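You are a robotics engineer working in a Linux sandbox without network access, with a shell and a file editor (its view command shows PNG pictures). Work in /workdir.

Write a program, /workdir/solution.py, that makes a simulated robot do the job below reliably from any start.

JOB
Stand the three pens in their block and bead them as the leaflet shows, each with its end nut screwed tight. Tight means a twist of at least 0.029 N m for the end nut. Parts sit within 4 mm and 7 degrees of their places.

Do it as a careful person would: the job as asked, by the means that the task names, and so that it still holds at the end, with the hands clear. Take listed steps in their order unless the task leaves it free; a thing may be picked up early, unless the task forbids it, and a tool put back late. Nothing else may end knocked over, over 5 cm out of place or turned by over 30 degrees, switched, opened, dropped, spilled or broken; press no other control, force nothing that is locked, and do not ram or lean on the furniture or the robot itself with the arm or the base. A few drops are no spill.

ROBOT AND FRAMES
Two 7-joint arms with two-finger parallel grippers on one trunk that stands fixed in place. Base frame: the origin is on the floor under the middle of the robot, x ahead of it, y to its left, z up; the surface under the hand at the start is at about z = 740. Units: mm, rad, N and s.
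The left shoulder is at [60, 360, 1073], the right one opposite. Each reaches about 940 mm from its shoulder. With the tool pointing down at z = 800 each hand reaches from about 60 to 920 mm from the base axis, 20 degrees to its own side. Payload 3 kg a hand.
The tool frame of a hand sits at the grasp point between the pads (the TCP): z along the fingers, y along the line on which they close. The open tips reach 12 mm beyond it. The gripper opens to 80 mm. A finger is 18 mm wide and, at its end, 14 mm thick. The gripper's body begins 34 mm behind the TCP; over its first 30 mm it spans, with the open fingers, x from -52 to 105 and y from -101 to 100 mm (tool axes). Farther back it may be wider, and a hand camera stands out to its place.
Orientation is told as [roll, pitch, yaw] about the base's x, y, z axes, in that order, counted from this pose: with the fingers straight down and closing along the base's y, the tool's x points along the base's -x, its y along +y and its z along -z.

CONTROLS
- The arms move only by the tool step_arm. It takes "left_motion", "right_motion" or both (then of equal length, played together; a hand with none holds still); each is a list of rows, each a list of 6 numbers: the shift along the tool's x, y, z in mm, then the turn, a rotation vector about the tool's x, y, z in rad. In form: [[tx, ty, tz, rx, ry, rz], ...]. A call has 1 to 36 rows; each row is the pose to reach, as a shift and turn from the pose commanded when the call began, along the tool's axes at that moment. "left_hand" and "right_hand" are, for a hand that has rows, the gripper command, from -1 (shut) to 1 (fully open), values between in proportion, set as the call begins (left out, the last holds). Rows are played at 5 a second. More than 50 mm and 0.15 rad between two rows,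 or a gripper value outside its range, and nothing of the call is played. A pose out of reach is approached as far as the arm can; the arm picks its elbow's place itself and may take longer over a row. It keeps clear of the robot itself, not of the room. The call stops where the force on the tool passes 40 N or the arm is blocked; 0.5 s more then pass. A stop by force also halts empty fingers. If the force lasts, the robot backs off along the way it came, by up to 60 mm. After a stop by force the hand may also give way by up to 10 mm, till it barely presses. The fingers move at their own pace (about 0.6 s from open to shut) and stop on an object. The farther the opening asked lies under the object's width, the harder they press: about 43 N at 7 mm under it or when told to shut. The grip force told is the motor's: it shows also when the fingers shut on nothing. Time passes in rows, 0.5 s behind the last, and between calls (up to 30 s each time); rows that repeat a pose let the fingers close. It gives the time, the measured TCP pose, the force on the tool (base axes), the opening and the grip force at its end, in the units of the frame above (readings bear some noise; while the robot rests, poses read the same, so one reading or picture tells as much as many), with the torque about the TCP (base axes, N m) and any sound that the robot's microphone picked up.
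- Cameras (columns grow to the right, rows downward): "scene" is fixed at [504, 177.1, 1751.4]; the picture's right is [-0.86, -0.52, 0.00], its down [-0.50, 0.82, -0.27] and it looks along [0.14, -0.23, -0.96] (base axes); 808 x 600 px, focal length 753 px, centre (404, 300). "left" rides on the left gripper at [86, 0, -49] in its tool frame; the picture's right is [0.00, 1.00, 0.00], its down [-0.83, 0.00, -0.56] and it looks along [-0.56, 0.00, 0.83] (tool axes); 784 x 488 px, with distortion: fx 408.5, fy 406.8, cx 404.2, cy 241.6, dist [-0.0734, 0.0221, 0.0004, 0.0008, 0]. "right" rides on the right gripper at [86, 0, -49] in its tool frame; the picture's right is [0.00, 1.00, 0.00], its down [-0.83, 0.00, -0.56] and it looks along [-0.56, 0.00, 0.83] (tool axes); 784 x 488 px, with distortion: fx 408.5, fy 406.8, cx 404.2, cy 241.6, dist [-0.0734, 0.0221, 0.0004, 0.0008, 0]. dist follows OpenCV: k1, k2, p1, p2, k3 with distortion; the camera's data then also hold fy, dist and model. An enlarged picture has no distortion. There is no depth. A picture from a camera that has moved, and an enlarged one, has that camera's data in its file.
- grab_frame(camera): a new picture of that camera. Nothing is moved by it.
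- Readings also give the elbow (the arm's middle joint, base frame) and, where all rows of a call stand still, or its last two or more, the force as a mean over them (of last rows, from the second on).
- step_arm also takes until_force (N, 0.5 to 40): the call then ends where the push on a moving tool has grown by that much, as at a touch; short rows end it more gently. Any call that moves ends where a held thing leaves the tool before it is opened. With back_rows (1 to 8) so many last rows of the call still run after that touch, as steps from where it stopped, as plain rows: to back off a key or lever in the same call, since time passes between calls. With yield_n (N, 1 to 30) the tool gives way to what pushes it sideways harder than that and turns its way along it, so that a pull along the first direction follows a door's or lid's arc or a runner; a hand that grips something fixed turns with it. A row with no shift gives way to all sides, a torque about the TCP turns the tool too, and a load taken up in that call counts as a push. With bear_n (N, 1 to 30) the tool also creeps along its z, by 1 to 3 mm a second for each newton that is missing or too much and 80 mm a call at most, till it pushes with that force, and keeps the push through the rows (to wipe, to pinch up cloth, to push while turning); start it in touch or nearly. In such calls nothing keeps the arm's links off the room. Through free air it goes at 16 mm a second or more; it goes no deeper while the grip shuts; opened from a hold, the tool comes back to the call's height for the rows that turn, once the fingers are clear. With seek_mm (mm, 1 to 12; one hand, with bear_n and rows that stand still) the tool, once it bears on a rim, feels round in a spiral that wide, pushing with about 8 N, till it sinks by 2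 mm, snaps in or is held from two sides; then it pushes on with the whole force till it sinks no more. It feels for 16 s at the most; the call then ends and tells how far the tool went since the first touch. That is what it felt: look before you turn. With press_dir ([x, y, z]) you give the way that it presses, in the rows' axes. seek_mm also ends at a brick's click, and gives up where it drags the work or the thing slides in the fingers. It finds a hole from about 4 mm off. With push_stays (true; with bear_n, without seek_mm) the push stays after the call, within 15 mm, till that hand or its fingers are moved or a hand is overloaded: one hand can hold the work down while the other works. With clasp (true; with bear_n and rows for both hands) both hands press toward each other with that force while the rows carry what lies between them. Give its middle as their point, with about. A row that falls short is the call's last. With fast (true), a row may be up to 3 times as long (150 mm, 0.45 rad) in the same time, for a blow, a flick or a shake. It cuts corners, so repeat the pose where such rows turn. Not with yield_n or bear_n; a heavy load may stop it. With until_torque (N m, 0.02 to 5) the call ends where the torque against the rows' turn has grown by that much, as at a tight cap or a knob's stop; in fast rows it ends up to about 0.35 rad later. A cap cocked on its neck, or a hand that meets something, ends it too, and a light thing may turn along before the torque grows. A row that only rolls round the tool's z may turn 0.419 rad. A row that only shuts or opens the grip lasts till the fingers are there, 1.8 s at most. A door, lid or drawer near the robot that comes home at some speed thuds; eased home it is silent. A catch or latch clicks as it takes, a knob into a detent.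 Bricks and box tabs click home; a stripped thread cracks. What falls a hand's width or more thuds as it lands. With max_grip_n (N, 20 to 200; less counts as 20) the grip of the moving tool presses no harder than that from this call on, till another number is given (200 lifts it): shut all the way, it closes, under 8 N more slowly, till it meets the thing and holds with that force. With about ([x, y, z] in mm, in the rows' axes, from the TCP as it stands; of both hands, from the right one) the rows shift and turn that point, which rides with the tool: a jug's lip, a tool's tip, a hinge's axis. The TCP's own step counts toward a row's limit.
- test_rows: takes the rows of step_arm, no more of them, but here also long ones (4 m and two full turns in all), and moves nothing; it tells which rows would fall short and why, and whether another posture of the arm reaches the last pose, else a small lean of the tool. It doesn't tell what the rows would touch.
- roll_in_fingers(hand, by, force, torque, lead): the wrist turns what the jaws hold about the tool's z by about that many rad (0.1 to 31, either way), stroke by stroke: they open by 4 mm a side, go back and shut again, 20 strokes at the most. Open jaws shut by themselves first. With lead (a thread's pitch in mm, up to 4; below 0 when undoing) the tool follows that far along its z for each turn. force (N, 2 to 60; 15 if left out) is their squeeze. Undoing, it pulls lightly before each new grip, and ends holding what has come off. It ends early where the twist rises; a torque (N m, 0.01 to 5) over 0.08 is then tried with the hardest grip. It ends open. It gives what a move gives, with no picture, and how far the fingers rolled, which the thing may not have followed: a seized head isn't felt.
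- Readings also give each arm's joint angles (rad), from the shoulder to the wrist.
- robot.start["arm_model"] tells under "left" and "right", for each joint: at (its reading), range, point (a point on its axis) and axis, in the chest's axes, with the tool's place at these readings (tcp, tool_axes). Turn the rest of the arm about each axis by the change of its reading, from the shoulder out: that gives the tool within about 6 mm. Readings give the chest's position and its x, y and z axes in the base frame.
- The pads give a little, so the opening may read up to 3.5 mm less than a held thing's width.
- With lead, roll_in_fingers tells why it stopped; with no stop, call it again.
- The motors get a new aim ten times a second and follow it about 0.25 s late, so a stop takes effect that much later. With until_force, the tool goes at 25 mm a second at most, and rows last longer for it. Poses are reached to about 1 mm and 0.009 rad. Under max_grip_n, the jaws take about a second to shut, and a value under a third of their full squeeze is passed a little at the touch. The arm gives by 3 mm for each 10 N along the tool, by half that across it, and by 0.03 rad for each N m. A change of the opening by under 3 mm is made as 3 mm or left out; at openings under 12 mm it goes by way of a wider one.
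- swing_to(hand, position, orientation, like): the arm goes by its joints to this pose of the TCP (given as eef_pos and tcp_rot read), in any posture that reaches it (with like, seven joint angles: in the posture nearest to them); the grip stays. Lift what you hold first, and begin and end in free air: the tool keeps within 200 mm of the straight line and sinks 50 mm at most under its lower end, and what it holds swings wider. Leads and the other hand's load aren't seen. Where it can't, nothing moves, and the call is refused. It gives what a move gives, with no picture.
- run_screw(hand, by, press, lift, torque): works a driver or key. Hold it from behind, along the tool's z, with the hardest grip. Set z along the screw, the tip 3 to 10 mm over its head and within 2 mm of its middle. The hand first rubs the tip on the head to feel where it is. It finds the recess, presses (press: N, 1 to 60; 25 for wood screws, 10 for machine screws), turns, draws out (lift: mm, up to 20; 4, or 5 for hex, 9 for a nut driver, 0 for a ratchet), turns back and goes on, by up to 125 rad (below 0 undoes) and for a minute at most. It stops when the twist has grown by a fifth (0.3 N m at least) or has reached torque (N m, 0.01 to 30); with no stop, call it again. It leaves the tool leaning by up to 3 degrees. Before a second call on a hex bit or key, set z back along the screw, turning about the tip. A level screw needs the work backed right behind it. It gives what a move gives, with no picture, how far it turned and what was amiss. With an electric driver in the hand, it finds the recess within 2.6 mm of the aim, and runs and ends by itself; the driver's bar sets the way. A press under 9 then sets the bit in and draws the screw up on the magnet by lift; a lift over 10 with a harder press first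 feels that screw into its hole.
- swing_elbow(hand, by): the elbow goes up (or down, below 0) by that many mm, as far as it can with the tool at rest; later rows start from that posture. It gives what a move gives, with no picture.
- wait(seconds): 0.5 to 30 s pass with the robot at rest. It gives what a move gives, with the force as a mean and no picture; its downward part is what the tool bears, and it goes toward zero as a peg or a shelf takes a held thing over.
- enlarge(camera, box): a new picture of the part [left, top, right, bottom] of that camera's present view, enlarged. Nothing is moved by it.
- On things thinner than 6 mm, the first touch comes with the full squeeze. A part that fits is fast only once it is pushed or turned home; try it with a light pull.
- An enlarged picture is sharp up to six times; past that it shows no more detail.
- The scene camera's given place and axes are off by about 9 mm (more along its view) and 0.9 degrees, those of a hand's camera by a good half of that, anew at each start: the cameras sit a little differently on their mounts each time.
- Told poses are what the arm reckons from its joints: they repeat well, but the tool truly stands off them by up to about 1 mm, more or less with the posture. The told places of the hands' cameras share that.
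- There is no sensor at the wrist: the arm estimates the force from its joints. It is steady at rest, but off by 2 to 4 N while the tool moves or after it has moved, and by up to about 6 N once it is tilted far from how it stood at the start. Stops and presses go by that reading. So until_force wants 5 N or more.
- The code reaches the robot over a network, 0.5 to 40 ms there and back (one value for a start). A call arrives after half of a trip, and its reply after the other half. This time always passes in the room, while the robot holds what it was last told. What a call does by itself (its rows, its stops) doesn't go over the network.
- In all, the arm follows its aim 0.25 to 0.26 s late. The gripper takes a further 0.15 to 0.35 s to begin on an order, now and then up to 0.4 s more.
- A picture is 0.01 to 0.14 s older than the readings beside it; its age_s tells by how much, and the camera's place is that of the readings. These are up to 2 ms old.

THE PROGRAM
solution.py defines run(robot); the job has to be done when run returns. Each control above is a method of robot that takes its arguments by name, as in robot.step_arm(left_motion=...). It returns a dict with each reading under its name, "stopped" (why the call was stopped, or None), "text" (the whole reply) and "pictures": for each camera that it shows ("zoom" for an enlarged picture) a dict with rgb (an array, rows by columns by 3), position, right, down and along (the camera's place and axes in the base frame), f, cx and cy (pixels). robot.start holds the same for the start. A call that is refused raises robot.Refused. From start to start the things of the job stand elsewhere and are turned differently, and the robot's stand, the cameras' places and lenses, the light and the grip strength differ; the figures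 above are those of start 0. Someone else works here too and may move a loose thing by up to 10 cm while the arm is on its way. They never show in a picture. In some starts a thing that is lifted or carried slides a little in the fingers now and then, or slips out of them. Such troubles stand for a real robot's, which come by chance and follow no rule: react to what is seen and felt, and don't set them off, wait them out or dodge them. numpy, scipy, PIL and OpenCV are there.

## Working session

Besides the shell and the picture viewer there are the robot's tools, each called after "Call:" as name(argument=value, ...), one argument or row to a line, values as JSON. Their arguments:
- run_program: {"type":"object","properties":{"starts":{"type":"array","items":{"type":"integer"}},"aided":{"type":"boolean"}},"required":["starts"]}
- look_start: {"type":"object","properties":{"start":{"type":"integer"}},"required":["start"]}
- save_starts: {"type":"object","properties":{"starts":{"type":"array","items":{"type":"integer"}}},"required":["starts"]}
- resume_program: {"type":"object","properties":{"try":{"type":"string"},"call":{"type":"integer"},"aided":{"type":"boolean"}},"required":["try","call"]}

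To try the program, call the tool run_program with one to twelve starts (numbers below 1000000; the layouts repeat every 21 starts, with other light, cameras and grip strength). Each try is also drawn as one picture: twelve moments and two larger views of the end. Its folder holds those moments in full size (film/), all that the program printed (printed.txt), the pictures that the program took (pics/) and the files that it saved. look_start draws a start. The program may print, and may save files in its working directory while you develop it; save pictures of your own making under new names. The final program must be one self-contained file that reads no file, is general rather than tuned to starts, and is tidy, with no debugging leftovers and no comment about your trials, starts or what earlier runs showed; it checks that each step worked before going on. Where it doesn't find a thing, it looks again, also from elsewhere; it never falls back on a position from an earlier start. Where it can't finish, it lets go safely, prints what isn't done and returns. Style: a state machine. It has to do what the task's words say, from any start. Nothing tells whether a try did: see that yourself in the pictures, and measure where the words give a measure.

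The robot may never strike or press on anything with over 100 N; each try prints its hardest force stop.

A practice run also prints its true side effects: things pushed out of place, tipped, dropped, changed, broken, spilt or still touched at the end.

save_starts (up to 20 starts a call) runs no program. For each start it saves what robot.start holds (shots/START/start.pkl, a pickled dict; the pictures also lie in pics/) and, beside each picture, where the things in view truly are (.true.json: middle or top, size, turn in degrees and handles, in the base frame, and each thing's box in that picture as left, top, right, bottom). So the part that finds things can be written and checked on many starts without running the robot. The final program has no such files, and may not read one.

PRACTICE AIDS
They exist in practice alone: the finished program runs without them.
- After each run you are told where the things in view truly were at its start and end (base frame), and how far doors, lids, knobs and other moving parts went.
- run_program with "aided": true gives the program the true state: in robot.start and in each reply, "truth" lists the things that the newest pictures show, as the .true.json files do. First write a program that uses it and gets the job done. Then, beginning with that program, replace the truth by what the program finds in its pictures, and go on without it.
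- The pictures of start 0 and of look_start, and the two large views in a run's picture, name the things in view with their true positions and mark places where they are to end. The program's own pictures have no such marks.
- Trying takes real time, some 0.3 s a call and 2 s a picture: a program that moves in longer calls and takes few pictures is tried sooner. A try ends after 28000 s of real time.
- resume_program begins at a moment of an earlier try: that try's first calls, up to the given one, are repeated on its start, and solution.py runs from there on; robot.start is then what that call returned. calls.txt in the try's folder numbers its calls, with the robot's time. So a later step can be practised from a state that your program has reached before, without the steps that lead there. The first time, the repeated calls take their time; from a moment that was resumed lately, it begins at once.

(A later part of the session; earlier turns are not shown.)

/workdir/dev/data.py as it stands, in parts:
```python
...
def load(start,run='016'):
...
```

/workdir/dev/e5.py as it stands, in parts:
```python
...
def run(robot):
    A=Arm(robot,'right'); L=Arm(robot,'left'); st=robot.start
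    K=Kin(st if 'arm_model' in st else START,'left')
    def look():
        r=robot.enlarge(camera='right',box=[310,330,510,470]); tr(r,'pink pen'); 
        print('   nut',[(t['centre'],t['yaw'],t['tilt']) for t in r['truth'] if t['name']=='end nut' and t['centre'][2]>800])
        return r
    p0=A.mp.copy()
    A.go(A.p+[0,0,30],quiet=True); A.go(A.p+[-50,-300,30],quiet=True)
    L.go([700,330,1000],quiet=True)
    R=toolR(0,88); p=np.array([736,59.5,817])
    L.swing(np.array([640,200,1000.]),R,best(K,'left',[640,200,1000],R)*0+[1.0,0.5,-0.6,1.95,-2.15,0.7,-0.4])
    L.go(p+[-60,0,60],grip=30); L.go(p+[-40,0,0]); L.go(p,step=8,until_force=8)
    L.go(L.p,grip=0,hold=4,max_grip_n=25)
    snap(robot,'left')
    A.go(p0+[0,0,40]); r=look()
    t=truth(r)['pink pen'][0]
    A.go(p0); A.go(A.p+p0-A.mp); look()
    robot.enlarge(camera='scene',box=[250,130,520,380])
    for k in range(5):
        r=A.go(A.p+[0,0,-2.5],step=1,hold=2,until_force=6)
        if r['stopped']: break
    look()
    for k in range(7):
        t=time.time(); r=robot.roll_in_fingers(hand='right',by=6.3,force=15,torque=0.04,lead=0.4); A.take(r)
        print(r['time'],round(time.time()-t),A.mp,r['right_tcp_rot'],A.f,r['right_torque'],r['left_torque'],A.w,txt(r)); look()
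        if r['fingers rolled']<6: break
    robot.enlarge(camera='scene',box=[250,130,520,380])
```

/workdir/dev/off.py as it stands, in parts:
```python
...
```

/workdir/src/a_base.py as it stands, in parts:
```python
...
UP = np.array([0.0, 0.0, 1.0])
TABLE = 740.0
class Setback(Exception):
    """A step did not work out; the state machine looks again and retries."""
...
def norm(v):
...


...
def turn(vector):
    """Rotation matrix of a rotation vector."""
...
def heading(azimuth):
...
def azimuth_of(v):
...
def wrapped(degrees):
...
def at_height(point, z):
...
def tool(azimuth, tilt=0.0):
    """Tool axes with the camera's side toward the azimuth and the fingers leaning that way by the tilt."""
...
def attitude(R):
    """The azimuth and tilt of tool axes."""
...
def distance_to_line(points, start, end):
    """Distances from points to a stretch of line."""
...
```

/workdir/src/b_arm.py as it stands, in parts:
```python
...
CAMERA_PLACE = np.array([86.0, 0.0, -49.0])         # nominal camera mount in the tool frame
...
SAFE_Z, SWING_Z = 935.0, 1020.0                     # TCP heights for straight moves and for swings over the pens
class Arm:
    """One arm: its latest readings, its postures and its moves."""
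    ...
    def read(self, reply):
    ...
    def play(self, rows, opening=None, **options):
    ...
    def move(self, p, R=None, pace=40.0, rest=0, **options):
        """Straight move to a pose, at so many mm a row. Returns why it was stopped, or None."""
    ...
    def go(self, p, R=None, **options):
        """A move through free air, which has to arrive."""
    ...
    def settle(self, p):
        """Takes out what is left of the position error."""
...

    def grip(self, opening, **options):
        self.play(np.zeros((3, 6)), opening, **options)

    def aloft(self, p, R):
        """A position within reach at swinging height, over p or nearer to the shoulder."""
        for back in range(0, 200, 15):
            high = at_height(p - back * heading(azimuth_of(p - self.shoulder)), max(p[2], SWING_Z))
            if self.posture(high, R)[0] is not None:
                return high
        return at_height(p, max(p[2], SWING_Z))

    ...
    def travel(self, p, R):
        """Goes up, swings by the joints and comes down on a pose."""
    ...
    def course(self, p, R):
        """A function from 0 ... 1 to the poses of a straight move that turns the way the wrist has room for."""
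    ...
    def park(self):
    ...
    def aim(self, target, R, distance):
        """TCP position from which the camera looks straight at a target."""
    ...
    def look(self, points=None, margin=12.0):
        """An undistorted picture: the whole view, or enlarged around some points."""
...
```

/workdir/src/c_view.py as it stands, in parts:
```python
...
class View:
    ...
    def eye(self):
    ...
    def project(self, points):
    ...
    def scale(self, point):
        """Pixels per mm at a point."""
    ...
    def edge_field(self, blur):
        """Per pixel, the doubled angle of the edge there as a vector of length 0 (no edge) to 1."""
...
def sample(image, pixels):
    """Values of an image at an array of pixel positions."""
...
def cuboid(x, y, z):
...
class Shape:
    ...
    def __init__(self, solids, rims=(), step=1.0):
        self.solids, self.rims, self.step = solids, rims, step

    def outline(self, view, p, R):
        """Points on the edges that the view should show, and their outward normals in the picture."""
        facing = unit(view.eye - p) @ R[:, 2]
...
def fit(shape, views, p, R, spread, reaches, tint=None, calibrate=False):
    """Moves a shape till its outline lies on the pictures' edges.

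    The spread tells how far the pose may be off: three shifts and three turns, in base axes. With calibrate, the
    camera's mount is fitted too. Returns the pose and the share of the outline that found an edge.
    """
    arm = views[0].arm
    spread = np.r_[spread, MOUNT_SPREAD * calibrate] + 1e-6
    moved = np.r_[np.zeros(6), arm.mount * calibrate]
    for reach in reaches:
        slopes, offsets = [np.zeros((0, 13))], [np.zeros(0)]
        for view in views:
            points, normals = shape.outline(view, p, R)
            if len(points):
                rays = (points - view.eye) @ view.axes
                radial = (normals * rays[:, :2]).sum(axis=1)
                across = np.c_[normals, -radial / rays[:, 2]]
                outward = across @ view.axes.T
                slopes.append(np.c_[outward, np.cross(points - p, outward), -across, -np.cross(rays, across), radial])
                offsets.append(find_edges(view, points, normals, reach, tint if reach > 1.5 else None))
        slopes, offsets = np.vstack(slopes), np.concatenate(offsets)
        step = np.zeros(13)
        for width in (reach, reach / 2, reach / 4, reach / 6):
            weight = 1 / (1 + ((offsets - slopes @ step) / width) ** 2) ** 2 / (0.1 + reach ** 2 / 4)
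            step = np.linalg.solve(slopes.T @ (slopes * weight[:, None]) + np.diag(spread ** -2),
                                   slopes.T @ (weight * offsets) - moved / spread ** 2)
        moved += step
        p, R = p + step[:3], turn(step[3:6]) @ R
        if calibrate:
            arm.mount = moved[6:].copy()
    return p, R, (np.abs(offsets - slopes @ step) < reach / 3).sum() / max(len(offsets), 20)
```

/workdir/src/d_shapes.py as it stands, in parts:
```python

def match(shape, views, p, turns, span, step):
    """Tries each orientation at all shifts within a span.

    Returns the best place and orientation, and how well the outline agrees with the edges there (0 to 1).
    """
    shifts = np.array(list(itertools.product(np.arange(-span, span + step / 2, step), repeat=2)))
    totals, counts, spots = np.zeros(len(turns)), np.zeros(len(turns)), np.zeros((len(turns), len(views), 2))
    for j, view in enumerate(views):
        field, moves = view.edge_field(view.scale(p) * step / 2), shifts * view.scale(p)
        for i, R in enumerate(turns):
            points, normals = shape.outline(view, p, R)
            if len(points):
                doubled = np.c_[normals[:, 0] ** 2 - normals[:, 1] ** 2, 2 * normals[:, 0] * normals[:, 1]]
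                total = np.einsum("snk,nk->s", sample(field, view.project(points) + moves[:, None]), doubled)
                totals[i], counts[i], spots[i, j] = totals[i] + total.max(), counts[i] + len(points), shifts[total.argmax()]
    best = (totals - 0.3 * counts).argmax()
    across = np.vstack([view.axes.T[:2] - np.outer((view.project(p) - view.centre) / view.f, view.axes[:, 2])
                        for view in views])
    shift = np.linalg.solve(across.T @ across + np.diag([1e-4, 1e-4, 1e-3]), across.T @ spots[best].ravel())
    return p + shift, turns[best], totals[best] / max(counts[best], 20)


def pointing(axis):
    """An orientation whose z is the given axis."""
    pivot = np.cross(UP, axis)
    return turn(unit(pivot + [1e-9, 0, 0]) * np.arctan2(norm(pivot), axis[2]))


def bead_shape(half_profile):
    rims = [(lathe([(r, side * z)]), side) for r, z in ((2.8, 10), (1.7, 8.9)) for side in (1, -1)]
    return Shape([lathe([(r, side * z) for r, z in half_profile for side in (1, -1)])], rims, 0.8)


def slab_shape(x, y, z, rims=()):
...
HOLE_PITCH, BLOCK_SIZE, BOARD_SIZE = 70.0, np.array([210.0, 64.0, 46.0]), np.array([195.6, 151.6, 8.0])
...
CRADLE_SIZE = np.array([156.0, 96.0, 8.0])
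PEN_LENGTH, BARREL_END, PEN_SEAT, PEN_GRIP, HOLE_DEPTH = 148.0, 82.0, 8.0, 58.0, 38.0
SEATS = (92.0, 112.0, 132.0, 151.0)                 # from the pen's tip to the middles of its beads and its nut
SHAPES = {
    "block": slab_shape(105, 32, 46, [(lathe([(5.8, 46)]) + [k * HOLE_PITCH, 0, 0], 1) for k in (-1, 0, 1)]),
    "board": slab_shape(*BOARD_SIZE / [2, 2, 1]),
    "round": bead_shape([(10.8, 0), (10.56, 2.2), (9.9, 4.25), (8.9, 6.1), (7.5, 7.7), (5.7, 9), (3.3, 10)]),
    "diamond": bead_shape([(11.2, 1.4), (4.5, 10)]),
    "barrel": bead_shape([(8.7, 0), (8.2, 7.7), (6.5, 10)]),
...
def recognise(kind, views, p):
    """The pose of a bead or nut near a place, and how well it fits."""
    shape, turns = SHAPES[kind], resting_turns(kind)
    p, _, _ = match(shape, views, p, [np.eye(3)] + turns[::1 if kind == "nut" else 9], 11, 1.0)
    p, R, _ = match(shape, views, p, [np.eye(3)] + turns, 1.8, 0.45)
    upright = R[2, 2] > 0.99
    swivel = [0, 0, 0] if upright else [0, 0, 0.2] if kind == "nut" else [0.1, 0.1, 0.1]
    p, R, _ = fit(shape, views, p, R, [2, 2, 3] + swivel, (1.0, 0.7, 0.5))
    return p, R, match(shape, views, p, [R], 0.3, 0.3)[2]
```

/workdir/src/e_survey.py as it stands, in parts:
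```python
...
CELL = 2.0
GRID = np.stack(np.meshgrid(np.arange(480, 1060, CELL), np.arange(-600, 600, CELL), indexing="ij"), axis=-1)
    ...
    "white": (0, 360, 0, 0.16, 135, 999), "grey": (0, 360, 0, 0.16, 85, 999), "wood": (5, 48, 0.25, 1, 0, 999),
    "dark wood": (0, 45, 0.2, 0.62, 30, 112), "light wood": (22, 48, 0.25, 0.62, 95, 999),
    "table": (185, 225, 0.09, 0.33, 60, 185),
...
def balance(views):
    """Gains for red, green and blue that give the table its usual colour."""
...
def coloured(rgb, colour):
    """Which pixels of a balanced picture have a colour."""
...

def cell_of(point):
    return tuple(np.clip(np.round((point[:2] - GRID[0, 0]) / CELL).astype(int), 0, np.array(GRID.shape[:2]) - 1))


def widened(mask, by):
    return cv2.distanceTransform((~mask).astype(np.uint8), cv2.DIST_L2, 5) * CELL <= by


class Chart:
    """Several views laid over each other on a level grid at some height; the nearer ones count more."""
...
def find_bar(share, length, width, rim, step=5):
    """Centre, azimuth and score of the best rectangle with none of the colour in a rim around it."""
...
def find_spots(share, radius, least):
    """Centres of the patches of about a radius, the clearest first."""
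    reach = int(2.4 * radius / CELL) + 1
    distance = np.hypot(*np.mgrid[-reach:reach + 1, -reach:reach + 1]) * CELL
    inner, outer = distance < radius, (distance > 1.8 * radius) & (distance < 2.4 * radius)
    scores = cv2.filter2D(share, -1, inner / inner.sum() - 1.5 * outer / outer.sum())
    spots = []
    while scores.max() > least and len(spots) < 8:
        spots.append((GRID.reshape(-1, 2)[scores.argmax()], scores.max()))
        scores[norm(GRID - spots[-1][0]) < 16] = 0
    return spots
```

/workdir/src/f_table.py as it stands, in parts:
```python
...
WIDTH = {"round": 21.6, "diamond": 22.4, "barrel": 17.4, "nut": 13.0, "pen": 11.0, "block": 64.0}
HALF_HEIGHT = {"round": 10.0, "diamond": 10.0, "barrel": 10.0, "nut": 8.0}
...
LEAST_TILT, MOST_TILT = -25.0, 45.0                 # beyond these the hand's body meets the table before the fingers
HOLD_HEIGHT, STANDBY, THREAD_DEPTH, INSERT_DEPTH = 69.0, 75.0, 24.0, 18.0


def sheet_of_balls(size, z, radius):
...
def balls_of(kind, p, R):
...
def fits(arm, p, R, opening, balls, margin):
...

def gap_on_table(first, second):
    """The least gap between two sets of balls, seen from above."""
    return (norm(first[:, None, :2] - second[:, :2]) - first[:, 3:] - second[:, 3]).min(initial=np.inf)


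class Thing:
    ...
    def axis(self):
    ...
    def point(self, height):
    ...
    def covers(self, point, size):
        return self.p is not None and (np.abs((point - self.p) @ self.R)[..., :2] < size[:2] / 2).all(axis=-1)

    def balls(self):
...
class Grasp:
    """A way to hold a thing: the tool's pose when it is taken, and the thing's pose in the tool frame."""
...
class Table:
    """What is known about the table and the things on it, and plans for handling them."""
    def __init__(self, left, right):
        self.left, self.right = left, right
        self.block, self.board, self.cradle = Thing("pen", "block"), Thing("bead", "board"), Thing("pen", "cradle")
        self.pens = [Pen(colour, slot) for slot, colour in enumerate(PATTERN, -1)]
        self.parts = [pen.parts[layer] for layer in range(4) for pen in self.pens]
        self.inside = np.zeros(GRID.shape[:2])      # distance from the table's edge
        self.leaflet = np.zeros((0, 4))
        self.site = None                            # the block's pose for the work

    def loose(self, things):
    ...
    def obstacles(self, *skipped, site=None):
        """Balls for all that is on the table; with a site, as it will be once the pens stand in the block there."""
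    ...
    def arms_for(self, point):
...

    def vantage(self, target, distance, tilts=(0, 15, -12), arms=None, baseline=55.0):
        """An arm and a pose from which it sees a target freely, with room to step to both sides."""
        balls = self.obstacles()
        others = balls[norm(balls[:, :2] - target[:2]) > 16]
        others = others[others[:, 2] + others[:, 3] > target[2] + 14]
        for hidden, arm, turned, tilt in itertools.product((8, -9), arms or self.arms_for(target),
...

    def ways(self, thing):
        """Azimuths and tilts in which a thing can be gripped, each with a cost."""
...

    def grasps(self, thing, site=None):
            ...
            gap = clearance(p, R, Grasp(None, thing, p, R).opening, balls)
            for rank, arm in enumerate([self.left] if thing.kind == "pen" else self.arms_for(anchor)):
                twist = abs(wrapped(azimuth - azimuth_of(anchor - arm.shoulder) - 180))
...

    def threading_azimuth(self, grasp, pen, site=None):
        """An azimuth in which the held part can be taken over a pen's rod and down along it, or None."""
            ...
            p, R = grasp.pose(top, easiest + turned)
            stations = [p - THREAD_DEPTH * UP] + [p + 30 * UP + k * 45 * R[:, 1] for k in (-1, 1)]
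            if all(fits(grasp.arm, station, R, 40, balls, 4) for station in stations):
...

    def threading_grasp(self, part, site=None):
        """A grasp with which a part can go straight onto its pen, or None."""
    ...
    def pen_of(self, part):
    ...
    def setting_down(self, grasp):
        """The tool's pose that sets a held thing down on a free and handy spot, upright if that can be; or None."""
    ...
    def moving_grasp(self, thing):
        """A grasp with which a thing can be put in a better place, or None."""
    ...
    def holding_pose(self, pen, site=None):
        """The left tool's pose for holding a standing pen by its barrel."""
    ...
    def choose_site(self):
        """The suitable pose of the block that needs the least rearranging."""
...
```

```bash
cd /workdir; python3 - <<'EOF'
s=open('src/c_view.py').read()
s=s.replace('''        self.solids, self.rims, self.step = solids, rims, step
''','''        self.solids, self.rims, self.step = solids, rims, step
        self.corners = cuboid(*zip(np.vstack(solids).min(axis=0), np.vstack(solids).max(axis=0)))
        self.middle = self.corners.mean(axis=0)
''')
s=s.replace('''    for reach in reaches:
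        slopes, offsets = [np.zeros((0, 13))], [np.zeros(0)]
''','''    for reach in reaches:
        middle, slopes, offsets = p + R @ shape.middle, [np.zeros((0, 13))], [np.zeros(0)]
''')
s=s.replace("np.cross(points - p, outward), -across, -np.cross(rays, across), radial])","np.cross(points - middle, outward), -across, -np.cross(rays, across),\n                                    radial])")
s=s.replace("        p, R = p + step[:3], turn(step[3:6]) @ R\n","        R = turn(step[3:6]) @ R\n        p = middle + step[:3] - R @ shape.middle\n")
open('src/c_view.py','w').write(s)

s=open('src/d_shapes.py').read()
a=s.index('def match'); b=s.index('def pointing')
s=s[:a]+'''def match(shape, views, p, turns, span, step):
    """Tries each orientation at all shifts within a span.

    Returns the best place and orientation, and how well the outline agrees with the edges there (0 to 1).
    """
    shifts = np.array(list(itertools.product(np.arange(-span, span + step / 2, step), repeat=2)))
    totals, counts, spots = np.zeros(len(turns)), np.zeros(len(turns)), np.zeros((len(turns), len(views), 2))
    middle = p + turns[0] @ shape.middle
    for j, view in enumerate(views):
        field, moves = view.edge_field(view.scale(middle) * step / 2), shifts * view.scale(middle)
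        for i, R in enumerate(turns):
            points, normals = shape.outline(view, middle - R @ shape.middle, R)
            if len(points):
                doubled = np.c_[normals[:, 0] ** 2 - normals[:, 1] ** 2, 2 * normals[:, 0] * normals[:, 1]]
                total = np.einsum("snk,nk->s", sample(field, view.project(points) + moves[:, None]), doubled)
                totals[i] += total.max()
                counts[i] += len(points)
                spots[i, j] = shifts[total.argmax()]
    best = (totals - 0.3 * counts).argmax()
    across = np.vstack([view.axes.T[:2] - np.outer((view.project(middle) - view.centre) / view.f, view.axes[:, 2])
                        for view in views])
    shift = np.linalg.solve(across.T @ across + np.diag([1e-4, 1e-4, 1e-3]), across.T @ spots[best].ravel())
    return middle + shift - turns[best] @ shape.middle, turns[best], totals[best] / max(counts[best], 20)


def locate(shape, views, p, turns, span, spread, grain=1.0):
    """The pose of a shape that lies within a span of p in one of some orientations, and its agreement."""
    p, R, _ = match(shape, views, p, turns, span, grain)
    p, R, _ = fit(shape, views, p, R, spread, grain * np.array([1.4, 1.0, 0.7, 0.5]))
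    return p, R, match(shape, views, p, [R], 0.4 * grain, 0.4 * grain)[2]


'''+s[b:]
s=s.replace("match(shape, views, p, [R], 0.3, 0.3)[2]","match(shape, views, p, [R], 0.4, 0.4)[2]")
s=s.replace('''    """The pose of a bead or nut near a place, and how well it fits."""''','''    """The pose of a bead or nut near a place, however it lies, and its agreement."""''')
open('src/d_shapes.py','w').write(s)

s=open('src/b_arm.py').read()
s=s.replace('''    def grip(self, opening, **options):
        self.play(np.zeros((3, 6)), opening, **options)
''','''    def grip(self, opening, **options):
        if abs(self.width - opening) > 3:
            self.play(np.zeros((2, 6)), opening, **options)

    def roll(self, angle):
        """Turns the tool about its own z."""
        count = int(abs(angle) / 0.41) + 1
        if self.play(np.outer(np.arange(1, count + 1) / count, [0, 0, 0, 0, 0, angle])):
            raise Setback(f"the {self.side} wrist was stopped in its turn")
''')
s+='''
    def stereo(self, p, R, baseline, points, margin=12.0):
        """Two pictures of some points, from both sides of a pose."""
        views = []
        for side in (-1, 1):
            if norm(self.p - p - side * baseline * R[:, 1]) > 3:
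                self.go(p + side * baseline * R[:, 1], R, rest=1)
            views.append(self.look(points, margin))
        return views
'''
open('src/b_arm.py','w').write(s)

s=open('src/e_survey.py').read()
s=s.replace('''def cell_of(point):''','''def has_colour(views, centre, colour):
    """Whether most of a small patch around a point shows in a colour."""
    patch = centre + cuboid(*[(-3, -1, 1, 3)] * 3)
    wanted = "grey" if colour == "white" else colour
    return colour == "steel" or np.mean([coloured(view.colours(patch), wanted) for view in views]) > 0.4


def cell_of(point):''')
s=s.replace('''def widened(mask, by):
    return cv2.distanceTransform((~mask).astype(np.uint8), cv2.DIST_L2, 5) * CELL <= by
''','''def depth_in(mask):
    """Per cell, the distance to the nearest one outside a mask."""
    return cv2.distanceTransform(np.uint8(mask), cv2.DIST_L2, 5) * CELL


def main_hull(mask, least):
    """The convex hull of the largest patch in a mask, leaving out what is narrower than least."""
    size = int(least / CELL) | 1
    opened = cv2.morphologyEx(np.uint8(mask), cv2.MORPH_OPEN, np.ones((size, size)))
    count, labels, stats, _ = cv2.connectedComponentsWithStats(opened)
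    hull = np.zeros_like(opened)
    if count > 1:
        patch = cv2.findNonZero(np.uint8(labels == 1 + stats[1:, cv2.CC_STAT_AREA].argmax()))
        cv2.fillConvexPoly(hull, cv2.convexHull(patch), 1)
    return hull > 0
''')
s=s.replace('''    """Centres of the patches of about a radius, the clearest first."""''','''    """Centres of the patches of about a radius, the clearest first."""''')
s=s.replace('''        spots.append((GRID.reshape(-1, 2)[scores.argmax()], scores.max()))
        scores[norm(GRID - spots[-1][0]) < 16] = 0''','''        spots.append(GRID.reshape(-1, 2)[scores.argmax()])
        scores[norm(GRID - spots[-1]) < 16] = 0''')
s=s.replace("len(spots) < 8","len(spots) < 7")
open('src/e_survey.py','w').write(s)

s=open('src/f_table.py').read()
s=s.replace('''        return self.p is not None and (np.abs((point - self.p) @ self.R)[..., :2] < size[:2] / 2).all(axis=-1)
''','''        """Whether points lie over a rectangle of a size around it."""
        if self.p is None:
            return np.zeros(point.shape[:-1], bool)
        return (np.abs((point[..., :2] - self.p[:2]) @ self.R[:2, :2]) < size[:2] / 2).all(axis=-1)
''')
s=s.replace('''def gap_on_table(''','''def in_sight(target, p, R, balls):
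    """Whether the camera of a hand at a pose has a free view of a target."""
    tall = balls[(norm(balls[:, :2] - target[:2]) > 16) & (balls[:, 2] + balls[:, 3] > target[2] + 14)]
    return (distance_to_line(tall[:, :3], target, p + R @ CAMERA_PLACE) > tall[:, 3] + 8).all()


def gap_on_table(''')
a=s.index('    def vantage'); b=s.index('    def ways')
s=s[:a]+'''    def vantage(self, target, distance, tilts, azimuths=None):
        """An arm and a pose from which it sees a target, freely if that can be, with room to step to both sides."""
        balls = self.obstacles()
        for freely, arm in itertools.product((True, False), self.arms_for(target)):
            easiest = azimuth_of(target - arm.shoulder) + 180
            for azimuth, tilt in itertools.product(azimuths or easiest + np.r_[0, -40, 40, -80, 80, -130, 130, 180], tilts):
                R = tool(azimuth, tilt)
                p = arm.aim(target, R, distance)
                if all((in_sight(target, side, R, balls) or not freely) and fits(arm, side, R, 80, balls, 12)
                       for side in (p - WIDE_BASE * R[:, 1], p + WIDE_BASE * R[:, 1])):
                    return arm, p, R
        raise Setback(f"no arm can look at {np.round(target)}")

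'''+s[b:]
s=s.replace('''THREAD_DEPTH, INSERT_DEPTH = 69.0, 75.0, 24.0, 18.0
''','''THREAD_DEPTH, INSERT_DEPTH = 69.0, 75.0, 24.0, 18.0
WIDE_BASE, NARROW_BASE, HOVER = 60.0, 45.0, 55.0
''')
s=s.replace("k * 45 * R[:, 1]","k * NARROW_BASE * R[:, 1]")
s=s.replace('''            for rank, arm in enumerate([self.left]''','''            cost += 0 if in_sight(anchor, p + HOVER * UP, R, balls) else 6
            for rank, arm in enumerate([self.left]''')
open('src/f_table.py','w').write(s)
EOF
cat > src/g_job.py <<'EOF'


# ----------------------------------------------------------------------------------------- the state machine

SURVEYS = ((640, 0, 10), (730, 50, 25), (560, -40, 0), (700, -20, -10))     # x, sideways shift and tilt of the hand
CALIBRATION = ((180, 0, 330), (180, 25, 240), (240, 0, 250), (120, 0, 250), (70, 10, 250), (20, 30, 250),
               (-70, 10, 250), (180, -20, 250))                             # azimuth, tilt and distance of the views
WOOD_TINT = np.array([1.0, 0.0, -1.0])
AGREEMENT, MOST_SETBACKS, MOST_MOVES = 0.55, 12, 6
STROKE, STROKES, STROKE_START, PITCH, TWIST = 4.8, 7, -3.35, 0.35, 0.05


class Job:
    """Each state is a method that does one step, checks it and returns the next state."""

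    def __init__(self, robot):
        self.robot = robot
        self.left, self.right = self.arms = Arm(robot, "left"), Arm(robot, "right")
        self.table = Table(*self.arms)
        self.overview = []                          # the pictures of the latest survey
        self.grasp, self.purpose = None, None       # what is being fetched, and the state that it is for
        self.setbacks, self.misses = 0, 0

    def run(self):
        state = self.survey
        while state:
            try:
                state = state()
            except (Setback, self.robot.Refused) as trouble:
                print(f"Setback in {state.__name__}: {trouble}")
                self.setbacks += 1
                state = self.recover if self.setbacks <= MOST_SETBACKS else self.finish

    # ------------------------------------------------------------------------------------------ looking

    def use(self, arm):
        """Gets the other arm out of the way."""
        (self.right if arm is self.left else self.left).park()
        return arm

    def study(self, points, distance, margin, tilts=(0, 15, -12), azimuths=None):
        """Two close pictures of some points."""
        arm, p, R = self.table.vantage(np.atleast_2d(points).mean(axis=0), distance, tilts, azimuths)
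        self.use(arm).travel(p - WIDE_BASE * R[:, 1], R)
        return arm.stereo(p, R, WIDE_BASE, points, margin)

    def fit_block(self, views):
        block = self.table.block
        p, R, share = fit(SHAPES["block"], views, block.p, block.R, [6, 6, 1, 0, 0, 0.1], (10, 6, 4, 2, 1.4, 1, 1), WOOD_TINT)
        if share < 0.55:
            raise Setback("the block is not where it was")
        block.p, block.R = p, R

    def measure_block(self):
        """Finds the block's exact pose and, while it is empty, which side has the label."""
        block, approach = self.table.block, self.table.approach()
        views = self.study(block.p + SHAPES["block"].corners @ block.R.T, 290, 20, (0, -12, 10), (approach + 180, approach))
        self.fit_block(views)
        if not any(pen.placed for pen in self.table.pens):
            facing = np.sign((views[0].eye - block.p) @ block.R[:, 1])
            side = block.p + cuboid(range(-40, 41, 4), (32 * facing,), range(16, 31, 2)) @ block.R.T
            labelled = np.mean([coloured(view.colours(side), "paper") for view in views]) > 0.25
            if labelled == (facing > 0):
                block.R = turn(UP * np.pi) @ block.R

    def identify_part(self, spot, wanted):
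        """Looks closely at a spot, for one of some beads or nuts."""
        views = self.study(spot, 270, 26)
        kinds = {part.kind: part for part in wanted}.values()
        p, R, agreement, part = max(((*recognise(part.kind, views, spot), part) for part in kinds), key=lambda r: r[2])
        if agreement > AGREEMENT + 0.1 * (part.kind != "nut") and has_colour(views, p, part.colour):
            part.p, part.R = p, R

    def identify_pen(self, pen, centre, azimuth):
        """Looks closely at a lying pen whose barrel is about at a place, either way round."""
        views = self.study(centre + np.outer((-105, 105), heading(azimuth)), 290, 15)
        found = []
        for way in (azimuth, azimuth + 180):
            turns = [pointing(heading(way + off)) for off in (0, -2, 2, -4, 4, -6, 6)]
            found.append(locate(SHAPES["pen"], views, centre - 50 * heading(way), turns, 13, [3, 3, 4, 0.05, 0.05, 0.05], 1.3))
        p, R, agreement = max(found, key=lambda r: r[2])
        if agreement > AGREEMENT - 0.1 and has_colour(views, p + 45 * R[:, 2], pen.colour):
            pen.p, pen.R = p, R

    def sight(self, pen, views, count, pieces):
        """Measures a standing pen by its topmost pieces. Returns whether they show."""
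        shape = pen.shape(count, pieces)
        p, R, agreement = locate(shape, views, self.table.seat(pen), [np.eye(3)], 8, [2, 2, 1, 0.025, 0.025, 0])
        if agreement > AGREEMENT - 0.1:
            pen.p, pen.R = p, R
        return agreement > AGREEMENT - 0.1

    def shows_on(self, pen, layer, views):
        """Whether a pen's bead or nut shows in its place."""
        part = pen.parts[layer]
        p, _, agreement = locate(SHAPES[part.kind], views, pen.point(SEATS[layer]), [pen.R], 6, [2, 2, 2, 0, 0, 0])
        return agreement > AGREEMENT - 0.1 and has_colour(views, p, part.colour)

    def review(self, pen):
        """Looks from the side whether a pen stands in its hole and which of its parts are on it."""
        seat, approach = self.table.seat(pen), self.table.approach()
        views = self.study(seat + np.outer((45, 165), UP), 210, 15, (-25, -12),
                           [approach + turned for turned in (180, 215, 145, 0, 35, -35)])
        pen.placed = has_colour(views, seat + 66 * UP, pen.colour) and self.sight(pen, views, 0, 2 if pen.parts[0].p is None else 2)
        for layer, part in enumerate(pen.parts):
            part.placed = pen.placed and self.shows_on(pen, layer, views)

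    def in_hand(self, grasp):
        """The held thing's place and axes in the tool frame, as the hand's camera sees them."""
        arm, shape = grasp.arm, SHAPES[grasp.thing.kind]
        p, R = arm.p + arm.R @ (grasp.offset + grasp.bias), arm.R @ grasp.axes
        views = [arm.look(p + shape.corners @ R.T, 8)]
        swivel = 0.15 * np.abs(arm.R[:, 1])
        p, R, agreement = locate(shape, views, p, [R], 7, np.r_[3, 3, 3, swivel])
        return (p - arm.p) @ arm.R, arm.R.T @ R, agreement

    def check_hold(self, grasp):
        """Makes sure that the thing is still in the fingers, and notes where it has slid to."""
        self.check_width(grasp.arm, grasp.thing)
        if grasp.thing.kind != "block":
            offset, axes, agreement = self.in_hand(grasp)
            if agreement < AGREEMENT - 0.15:
                raise Setback(f"the {grasp.thing} does not sit well in the fingers")
            if norm(offset - grasp.bias - grasp.offset) > 1.0:
                grasp.offset = offset - grasp.bias
            if norm(axes[:, 2] - grasp.axes[:, 2]) > 0.05:
                grasp.axes = axes

    def check_width(self, arm, thing):
        if not -4.5 < arm.width - WIDTH[thing.kind] < 5:
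            raise Setback(f"the {thing} is not between the fingers")

    # ------------------------------------------------------------------------------------------- moving

    def carry(self, grasp, p, R):
        """Takes a held thing to above a pose, as low as the way allows."""
        arm, balls = grasp.arm, self.table.obstacles(grasp.thing)
        if abs(attitude(arm.R)[1]) > 60:
            return arm.travel(at_height(p, SAFE_Z), R)
        about, pose = arm.course(p, R)
        z = min(max(arm.p[2], p[2]) + 45, SAFE_Z)
        if not all(fits(arm, at_height(q, z), Q, 40, balls, 15) for q, Q in map(pose, np.linspace(0, 1, 15))):
            z = SAFE_Z
        arm.go(at_height(arm.p, z))
        for q, Q in map(pose, np.linspace(0, 1, int(abs(about) / 70) + 2)[1:]):
            arm.go(at_height(q, z), Q)

    def let_go(self, arm):
        """Opens the fingers and takes them clear of what they held."""
        opening = arm.load.opening if arm.load else min(arm.width + 14, 80)
        arm.load = None
        arm.grip(opening)
        if attitude(arm.R)[1] > 60:
            arm.move(arm.p - STANDBY * heading(attitude(arm.R)[0]), pace=20)
        elif arm.p[2] < SAFE_Z:
            arm.move(at_height(arm.p, SAFE_Z + 5), rest=1)

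    # ------------------------------------------------------------------------------------------- states

    def survey(self):
        """Pictures of the whole table; after a miss, from other places."""
        x, shift, tilt = SURVEYS[self.misses % len(SURVEYS)]
        self.overview = []
        for arm in (self.right, self.left):
            self.use(arm).grip(80)
            views = []
            for y in (380, 220, 60):
                arm.travel(np.array([x, arm.sign * (y + shift), 1060.0]), tool(180, tilt))
                views.append(arm.look())
            arm.gains = balance(views)
            self.overview += views
        return self.find_fixtures

    def find_fixtures(self):
        """Finds the table's top, the leaflet, the block, the board and the cradle."""
        table, level = self.table, Chart(self.overview, TABLE + 4)
        top = main_hull(level.share("table") > 0.5, 14)
        table.inside = depth_in(top)
        paper = depth_in(main_hull(top & (level.share("white") > 0.5), 14))
        slope = np.dstack([GRID, TABLE + np.minimum(3 * paper, 270), np.full_like(paper, 6)])
        table.leaflet = slope[::6, ::6][(paper[::6, ::6] > 0) & (paper[::6, ::6] < 110)]
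        table.free = top & (depth_in(paper == 0) > 12)
        dark, light = Chart(self.overview, TABLE + 32).share("dark wood"), level.share("light wood")
        free = table.free.copy()
        for thing, share, size in ((table.block, dark, BLOCK_SIZE), (table.board, light, BOARD_SIZE),
                                   (table.cradle, light, CRADLE_SIZE)):
            centre, azimuth, score = find_bar(share * free, *size[:2], 20)
            azimuth = azimuth_of(thing.R[:, 0]) + wrapped(2 * (azimuth - azimuth_of(thing.R[:, 0]))) / 2
            thing.p, thing.R = at_height(centre, TABLE) if score > 0.3 else None, turn(UP * np.radians(azimuth))
            free &= ~thing.covers(GRID, size + 20)
        if table.block.p is None or table.board.p is None:
            return self.miss("the block or the board")
        return self.find_pens if self.left.calibrated and self.right.calibrated else self.calibrate

    def calibrate(self):
        """Finds how each camera sits on its hand, from pictures all around the block or the board."""
        for arm, thing in ((self.left, self.table.block), (self.right, self.table.board)):
            shape, views = SHAPES[thing.kind], []
            centre = thing.p + shape.middle
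            for turned, tilt, distance in CALIBRATION * (not arm.calibrated):
                R = tool(azimuth_of(centre - arm.shoulder) + turned, tilt)
                p = arm.aim(centre, R, distance)
                if fits(arm, p, R, 80, self.table.obstacles(), 20):
                    self.use(arm).travel(p, R)
                    views.append(arm.look())
            if views:
                share = fit(shape, views, thing.p, thing.R, [10, 10, 1.5, 0, 0, 0.1], (16, 12, 8, 5, 3, 2, 1.4, 1, 1),
                            WOOD_TINT, calibrate=True)[2]
                arm.calibrated = share > 0.66
            if not arm.calibrated:
                arm.mount = np.zeros(7)
                raise Setback(f"the pictures of the {thing} do not agree")
        return self.find_fixtures

    def find_pens(self):
        """Measures the block and the board, and finds the pens."""
        table, chart = self.table, Chart(self.overview, TABLE + 14)
        board = table.board
        board.p, board.R, _ = fit(SHAPES["board"], self.overview, board.p, board.R, [5, 5, 0, 0, 0, 0.1], (8, 5, 3, 2), WOOD_TINT)
        self.measure_block()
        table.free &= (table.inside > 6) & ~table.block.covers(GRID, BLOCK_SIZE + 10)
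        for pen in table.pens:
            if pen.moves:
                self.review(pen)
            if not pen.placed:
                centre, azimuth, score = find_bar(chart.share(pen.colour) * table.free, 62, 11, 12)
                pen.p = None
                if score > 0.3:
                    self.identify_pen(pen, at_height(centre, TABLE + 14), azimuth)
                if pen.p is None:
                    return self.miss(f"the {pen}")
                table.free &= distance_to_line(GRID, pen.p[:2], pen.point(PEN_LENGTH)[:2]) > 12
        return self.find_parts

    def find_parts(self):
        """Finds the beads, then the nuts, and how each of them lies."""
        table, chart = self.table, Chart(self.overview, TABLE + 14)
        unplaced = [part for part in table.parts if not part.placed]
        for colours in ({part.colour for part in unplaced} - {"steel"}, {"steel"}):
            tasks = []
            for colour in sorted(colours):
                wanted = [part for part in unplaced if part.colour == colour]
                share = 1 - chart.share("table") - chart.share("wood") if colour == "steel" else chart.share(colour)
                spots = find_spots(share * table.free, 5 if colour == "steel" else 8, 0.2)
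                for part in table.loose(wanted):
                    others = [spot for spot in spots if norm(spot - part.p[:2]) > 10]
                    part.p, spots = part.p if len(others) < len(spots) else None, others
                missing = sum(part.p is None for part in wanted)
                tasks += [(max(rank + 1 - missing, 0), -spot[1], spot, wanted) for rank, spot in enumerate(spots)]
            for _, _, spot, wanted in sorted(tasks, key=lambda task: task[:2]):
                known = [part.p[:2] for part in table.loose(unplaced)]
                if any(part.p is None for part in wanted) and all(norm(spot - place) > 14 for place in known):
                    self.identify_part(at_height(spot, TABLE + 13), [part for part in wanted if part.p is None])
            for part in table.loose(unplaced):
                table.free &= norm(GRID - part.p[:2]) > 15
        missing = [f"the {part}" for part in unplaced if part.p is None]
        return self.miss(", ".join(missing)) if missing else self.choose

    def miss(self, what):
        print(f"Not found: {what}")
        self.misses += 1
        return self.survey if self.misses < 2 * len(SURVEYS) else self.finish

    def choose(self):
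        """Picks the next step of the job."""
        table, block = self.table, self.table.block
        if any(pen.placed for pen in table.pens):
            table.site = block.p, block.R
        else:
            table.site = table.choose_site()
            if table.site[0] is not block.p:
                footprint = balls_of("block", *table.site)
                in_the_way = [part for part in table.loose(table.parts) if gap_on_table(part.balls(), footprint) < 8]
                return self.rearrange(in_the_way or [block])
        for part in table.loose(table.parts):
            if part.moves < MOST_MOVES and not table.threading_grasp(part, table.site):
                grasp = table.moving_grasp(part)
                if grasp:
                    return self.errand(grasp, self.set_down)
        for pen in table.loose(table.pens):
            return self.errand(next(table.grasps(pen), None), self.insert)
        for part in table.loose(table.parts):
            grasp = table.threading_grasp(part)
            neighbours = sorted(table.loose(table.parts), key=lambda other: norm(other.p - part.p))
            return self.errand(grasp, self.thread) if grasp else self.rearrange(neighbours[:3])
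        return self.check_all if all(pen.tight for pen in table.pens) else self.hold_pen

    def rearrange(self, things):
        """Starts to move the first of some things that can be moved."""
        grasps = (self.table.moving_grasp(thing) for thing in things if thing.moves < MOST_MOVES)
        return self.errand(next(filter(None, grasps), None), self.set_down)

    def errand(self, grasp, purpose):
        if grasp is None:
            raise Setback("there is no way to take hold of the next thing")
        self.grasp, self.purpose = grasp, purpose
        return self.fetch

    def fetch(self):
        """Hovers over a thing, checks that it is still there, and grips it."""
        plan, arm, thing = self.grasp, self.grasp.arm, self.grasp.thing
        shape, big = SHAPES[thing.kind], thing.kind == "block"
        self.use(arm).grip(plan.opening)
        arm.travel(plan.p + (150 if big else HOVER) * UP, plan.R)
        p, thing.p = thing.p, None
        if in_sight(p + thing.R @ shape.middle, arm.p, arm.R, self.table.obstacles()):
            views = [arm.look(p + shape.corners @ thing.R.T, 8)]
            p, _, agreement = locate(shape, views, p, [thing.R], 4, [2, 2, 0.3, 0, 0, 0], 2.5 if big else 1.0)
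            if agreement < AGREEMENT - 0.1:
                raise Setback(f"the {thing} is not where it was")
        goal = p - plan.R @ plan.offset
        arm.go(goal + 28 * UP, plan.R)
        arm.move(goal, plan.R, until_force=10)
        if arm.p[2] > goal[2] + 2.5:
            raise Setback(f"the fingers met something beside the {thing}")
        arm.settle(goal)
        arm.grip(0, max_grip_n=200 if big else 25)
        self.check_width(arm, thing)
        thing.p, thing.moves = p, thing.moves + 1
        self.grasp = arm.load = grasp = Grasp(arm, thing, arm.p, arm.R)
        grasp.offset[1] = 0
        if not big:
            offset, _, agreement = self.in_hand(grasp)
            grasp.bias = (offset - grasp.offset) * (agreement > AGREEMENT and norm(offset - grasp.offset) < 3)
        arm.go(arm.p + 45 * UP, pace=15, rest=1)
        self.check_hold(grasp)
        return self.purpose

    def set_down(self):
        """Sets the held thing down in a better place and looks how it has come to lie."""
        grasp, arm, thing = self.grasp, self.grasp.arm, self.grasp.thing
        pose = self.table.setting_down(grasp)
        if pose is None:
            raise Setback(f"there is no room for the {thing}")
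        p, R = pose
        self.carry(grasp, p, R)
        arm.go(p + 12 * UP, R)
        arm.move(p, R, until_force=7, pace=3)
        thing.p, thing.R = arm.p + arm.R @ grasp.offset, arm.R @ grasp.axes
        self.let_go(arm)
        if thing.kind == "block":
            thing.p, thing.R = at_height(thing.p, TABLE), turn(UP * np.radians(azimuth_of(thing.R[:, 0])))
            self.measure_block()
            return self.choose
        spot, thing.p = thing.p, None
        if thing.kind == "pen":
            self.identify_pen(thing, spot + 50 * thing.axis, azimuth_of(thing.axis))
        else:
            self.identify_part(spot, [thing])
        return self.survey if thing.p is None or self.purpose is None else self.choose

    def insert(self):
        """Turns the held pen upright and stands it in its hole."""
        grasp, arm, pen, table = self.grasp, self.grasp.arm, self.grasp.thing, self.table
        p, R = grasp.pose(table.seat(pen) + (HOLE_DEPTH + 20) * UP - 60 * heading(table.approach()), table.approach())
        arm.travel(p - NARROW_BASE * R[:, 1], R)
        self.fit_block(arm.stereo(p, R, NARROW_BASE, table.block.p + SHAPES["block"].corners @ table.block.R.T))
        self.check_hold(grasp)
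        mouth = table.seat(pen) + HOLE_DEPTH * UP
        arm.go(*grasp.pose(mouth + 20 * UP - 60 * heading(table.approach()), table.approach()))
        arm.go(*grasp.pose(mouth + 20 * UP, table.approach()))
        p, R = grasp.pose(mouth + 4 * UP, table.approach())
        arm.go(p, R)
        arm.settle(p)
        arm.move(p - (4 + INSERT_DEPTH) * UP, R, until_force=9, pace=4)
        if (arm.p + arm.R @ grasp.offset)[2] > mouth[2] - 9:
            arm.go(p + 20 * UP)
            raise Setback(f"the {pen} does not go into its hole")
        pen.p = None
        self.let_go(arm)
        views = arm.stereo(arm.p + 25 * UP, arm.R, NARROW_BASE, mouth + np.outer((0, 110), UP))
        pen.placed = has_colour(views, mouth + 25 * UP, pen.colour) and self.sight(pen, views, 0, 2)
        if not pen.placed:
            raise Setback(f"the {pen} does not stand in its hole")
        print(f"The {pen} stands.")
        return self.choose

    def thread(self):
        """Takes the held bead or nut over its pen's rod, lowers it along the rod and lets it go."""
        grasp, arm, part = self.grasp, self.grasp.arm, self.grasp.thing
        pen = self.table.pen_of(part)
        layer, half = pen.parts.index(part), HALF_HEIGHT[part.kind]
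        for attempt in range(3):
            azimuth = self.table.threading_azimuth(grasp, pen)
            if azimuth is None or abs(grasp.upright_tilt) > 45:
                return self.set_down
            p, R = grasp.pose(self.table.seat(pen) + (PEN_LENGTH + half + 24) * UP, azimuth)
            self.carry(grasp, p - NARROW_BASE * R[:, 1], R)
            span = self.table.seat(pen) + np.outer((SEATS[layer] - 30, PEN_LENGTH), UP)
            if not self.sight(pen, arm.stereo(p, R, NARROW_BASE, span, 14), layer, 2):
                raise Setback(f"the rod of the {pen} is not where it was")
            self.check_hold(grasp)
            arm.go(*grasp.pose(pen.point(PEN_LENGTH + half + 14), azimuth))
            p, R = grasp.pose(pen.point(PEN_LENGTH + half + 3), azimuth)
            arm.go(p, R)
            arm.settle(p)
            end, _ = grasp.pose(pen.point(max(SEATS[layer] + 1.5, PEN_LENGTH - THREAD_DEPTH)), azimuth)
            arm.move(end, R, until_force=7, pace=1.5 if part.kind == "nut" else 4)
            if (arm.p + arm.R @ grasp.offset)[2] < pen.point(PEN_LENGTH)[2] + (6 if part.kind == "nut" else -5):
                break
            arm.go(p + 15 * UP)
        else:
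            raise Setback(f"the {part} does not go onto the rod")
        part.p = None
        self.let_go(arm)
        part.placed = self.shows_on(pen, layer, [arm.look(pen.point(SEATS[layer]), 22)])
        if not part.placed:
            raise Setback(f"the {part} does not show on the {pen}")
        print(f"The {part} is on the {pen}.")
        return self.choose

    def hold_pen(self):
        """The left hand grips a pen's barrel from the side and sets it upright."""
        pen, left = next(pen for pen in self.table.pens if not pen.tight), self.left
        p, R = self.table.holding_pose(pen)
        standby = p - STANDBY * R[:, 2] + 25 * UP
        if attitude(left.R)[1] < 60:
            self.use(left).travel(standby - 30 * R[:, 1], R)
        left.grip(30)
        if not self.sight(pen, left.stereo(standby, R, 30, self.table.seat(pen) + np.outer((40, 160), UP)), 4, 5):
            raise Setback(f"the {pen} is not where it was")
        lean, pivot = pointing(pen.axis), pen.point(HOLE_DEPTH - 10)
        upright = pivot + p - self.table.seat(pen) - (HOLE_DEPTH - 10) * UP
        leaning = pivot + lean @ (upright - pivot)
        left.go(leaning - 40 * R[:, 2], lean @ R)
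        left.go(leaning, lean @ R, pace=10)
        left.settle(leaning)
        left.grip(0, max_grip_n=25)
        self.check_width(left, pen)
        left.go(upright, R, pace=1, rest=1)
        return self.tighten

    def tighten(self):
        """The right hand runs the nut down in long strokes, then turns it till the twist is reached."""
        pen, right = next(pen for pen in self.table.pens if not pen.tight), self.right
        nut = self.table.seat(pen) + SEATS[3] * UP
        p, R = nut + 46 * UP, tool(self.table.approach() + 10)
        right.grip(22)
        right.travel(p - NARROW_BASE * R[:, 1], R)
        nut, _, agreement = locate(SHAPES["nut"], right.stereo(p, R, NARROW_BASE, nut, 20), nut, [np.eye(3)], 7,
                                   [2, 2, 1.5, 0, 0, 0])
        if agreement < AGREEMENT - 0.1:
            raise Setback(f"the nut does not show on the {pen}")
        right.go(nut + 40 * UP, R)
        right.roll(STROKE_START - right.joints[6])
        level = tool(attitude(right.R)[0])
        right.go(nut + 6.5 * UP, level, pace=10)
        right.settle(nut + 6.5 * UP)
        for stroke in range(STROKES):
            right.grip(0, max_grip_n=20)
            self.check_width(right, pen.parts[3])
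            if stroke == 0:
                right.play([[0, 0, 1, 0, 0, 0]])
            right.roll(STROKE)
            right.grip(22)
            right.roll(-STROKE if stroke < STROKES - 1 else -STROKE / 2)
        for _ in range(8):
            reply = right.read(self.robot.roll_in_fingers(hand="right", by=6.3, force=15, torque=TWIST, lead=PITCH))
            if "twist" in (reply["stopped"] or "") and reply["fingers rolled"] < 0.5:
                break
        else:
            raise Setback(f"the nut on the {pen} does not get tight")
        pen.tight = True
        print(f"The nut on the {pen} is tight.")
        right.go(at_height(right.p, SWING_Z - 20))
        self.let_go(self.left)
        return self.choose

    def check_all(self):
        """Looks at each pen once more."""
        for pen in self.table.pens:
            self.review(pen)
        return self.finish if all(part.placed for part in self.table.parts) else self.survey

    def recover(self):
        """Frees the hands. What one of them still carries is set down; then the table is surveyed again."""
        self.purpose = None
        for arm in (self.right, self.left):
            if arm.load:
                arm.play(np.zeros((3, 6)))
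                if arm.width > WIDTH[arm.load.thing.kind] - 4.5:
                    return self.set_down
                arm.load.thing.p = None
            self.let_go(arm)
        return self.survey

    def finish(self):
        """Takes the hands clear and tells what is not done."""
        for step in (self.let_go, Arm.park):
            for arm in (self.right, self.left):
                try:
                    step(arm)
                except (Setback, self.robot.Refused) as trouble:
                    print(f"While leaving: {trouble}")
        undone = [f"the {thing} is not in its place" for thing in self.table.pens + self.table.parts if not thing.placed]
        undone += [f"the nut of the {pen} is not tight" for pen in self.table.pens if not pen.tight]
        print("Not done: " + "; ".join(undone) if undone else "The three pens are beaded and their nuts are tight.")


def run(robot):
    Job(robot).run()
EOF
python3 - <<'EOF'
s=open('/workdir/src/e_survey.py').read()
s=s.replace('''    "dark wood":''','''    "paper": (0, 360, 0, 0.22, 55, 999),
    "dark wood":''')
open('/workdir/src/e_survey.py','w').write(s)
s=open('/workdir/src/f_table.py').read()
s=s.replace('''        self.leaflet = np.zeros((0, 4))
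''','''        self.free = self.inside > 0                 # where nothing has been found yet
        self.leaflet = np.zeros((0, 4))
''')
open('/workdir/src/f_table.py','w').write(s)
EOF
cat > dev/plan_test.py <<'EOF'
import sys; sys.path.insert(0,'/workdir/dev')
from off import *
import time
L=pickle.load(open('/workdir/dev/layouts.pkl','rb'))
def build(l,rng):
    J=Job(FakeRobot); T=J.table; D=L[l]; c=lambda k:np.array(D[k]['centre'],float)
    T.inside=depth_in((GRID[...,0]>560)&(GRID[...,1]>-490)&(GRID[...,1]<560))
    T.block.p=at_height(c('pen block'),740); T.block.R=turn(UP*np.radians(D['pen block']['yaw']))
    N=[k for k in D if k.startswith('nut')]; up=[k for k in N if D[k]['tilt']<3]
    pair=[(a,b) for a in up for b in up if a<b and abs(norm(c(a)-c(b))-48)<3]
    if pair: a,b=pair[0]; T.board.p=at_height((c(a)+c(b))/2,740); T.board.R=turn(UP*np.radians(azimuth_of(c(a)-c(b))))
    else: T.board.p=np.array([786,-144,740.]); T.board.R=turn(UP*np.pi/2)
    tips=[]
    for pen in T.pens:
        a=heading(D[pen.colour+' pen']['yaw']+90); pen.p=c(pen.colour+' pen')-74*a; pen.R=pointing(a); tips.append(pen.p)
    T.cradle.p=at_height(np.mean(tips,0)+50*a,740); T.cradle.R=turn(UP*np.radians(azimuth_of(a)+90))
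    for part in T.parts:
        k=N.pop() if part.kind=='nut' else str(part); part.p=c(k); t=min(D[k]['tilt'],180-D[k]['tilt'])
        if t>3: part.R=pointing(heading(rng.uniform(0,360))*np.sin(np.radians(t))+np.cos(np.radians(t))*UP)
        if part.kind=='nut' and t>3: part.p[2]=754.5 if part.p[2]>750 else 746.5
    T.leaflet=np.array([[x,y,740+min(3*(x-970),270),6] for x in range(976,1060,12) for y in range(-200,300,12)],float)
    return J
for l in (map(int,sys.argv[1:]) if sys.argv[1:] else range(21)):
    rng=np.random.default_rng(l); J=build(l,rng); T=J.table; out=[]; t0=time.time()
    try:
        for n in range(40):
            st=J.choose()
            if st.__name__!='fetch': break
            g=J.grasp; th=g.thing; az,tilt=attitude(g.R); th.moves+=1; pur=J.purpose.__name__
            if pur=='set_down':
                p,R=T.setting_down(g); th.p,th.R=p+R@g.offset,R@g.axes; res=np.degrees(np.arccos(min(abs(th.axis[2]),1)))
                if th.kind=='block': th.p[2]=740; out.append('BLOCK->%s/%.0f'%(th.p[:2].round(),T.approach()))
                else:
                    out.append('mv %s %s t%.0f>%.0f r%.0f'%(str(th)[:8],g.arm.side[0],tilt,attitude(R)[1],res))
                    if res<24: th.R=np.eye(3); th.p[2]=740+HALF_HEIGHT[th.kind]
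                    elif th.kind!='nut' and th.axis[2]<0: th.R=pointing(-th.axis)
            else:
                th.placed=True
                if th.kind=='pen': th.p,th.R=T.seat(th),np.eye(3)
                out.append('%s%s'%(g.arm.side[0],'%.0f'%tilt if abs(tilt)>1 else ''))
    except Setback as e: out.append('SETBACK '+str(e))
    print(l,' '.join(out),'%.0fs'%(time.time()-t0))
EOF
python3 dev/plan_test.py
```

```text
0 SETBACK there is no room for the block 4s
1 SETBACK there is no room for the block 3s
2 SETBACK there is no room for the block 4s
3 SETBACK there is no room for the block 3s
4 SETBACK there is no room for the block 4s
5 SETBACK there is no room for the block 3s
6 SETBACK there is no room for the block 3s
7 SETBACK there is no room for the block 4s
8 SETBACK there is no room for the block 2s
9 SETBACK there is no room for the block 3s
10 SETBACK there is no room for the block 3s
11 SETBACK there is no room for the block 5s
12 SETBACK there is no room for the block 4s
13 SETBACK there is no room for the block 2s
14 SETBACK there is no room for the block 4s
15 SETBACK there is no room for the block 4s
16 SETBACK there is no room for the block 4s
17 SETBACK there is no room for the block 3s
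18 SETBACK there is no room for the block 2s
19 SETBACK there is no room for the block 4s
20 SETBACK there is no room for the block 4s
```

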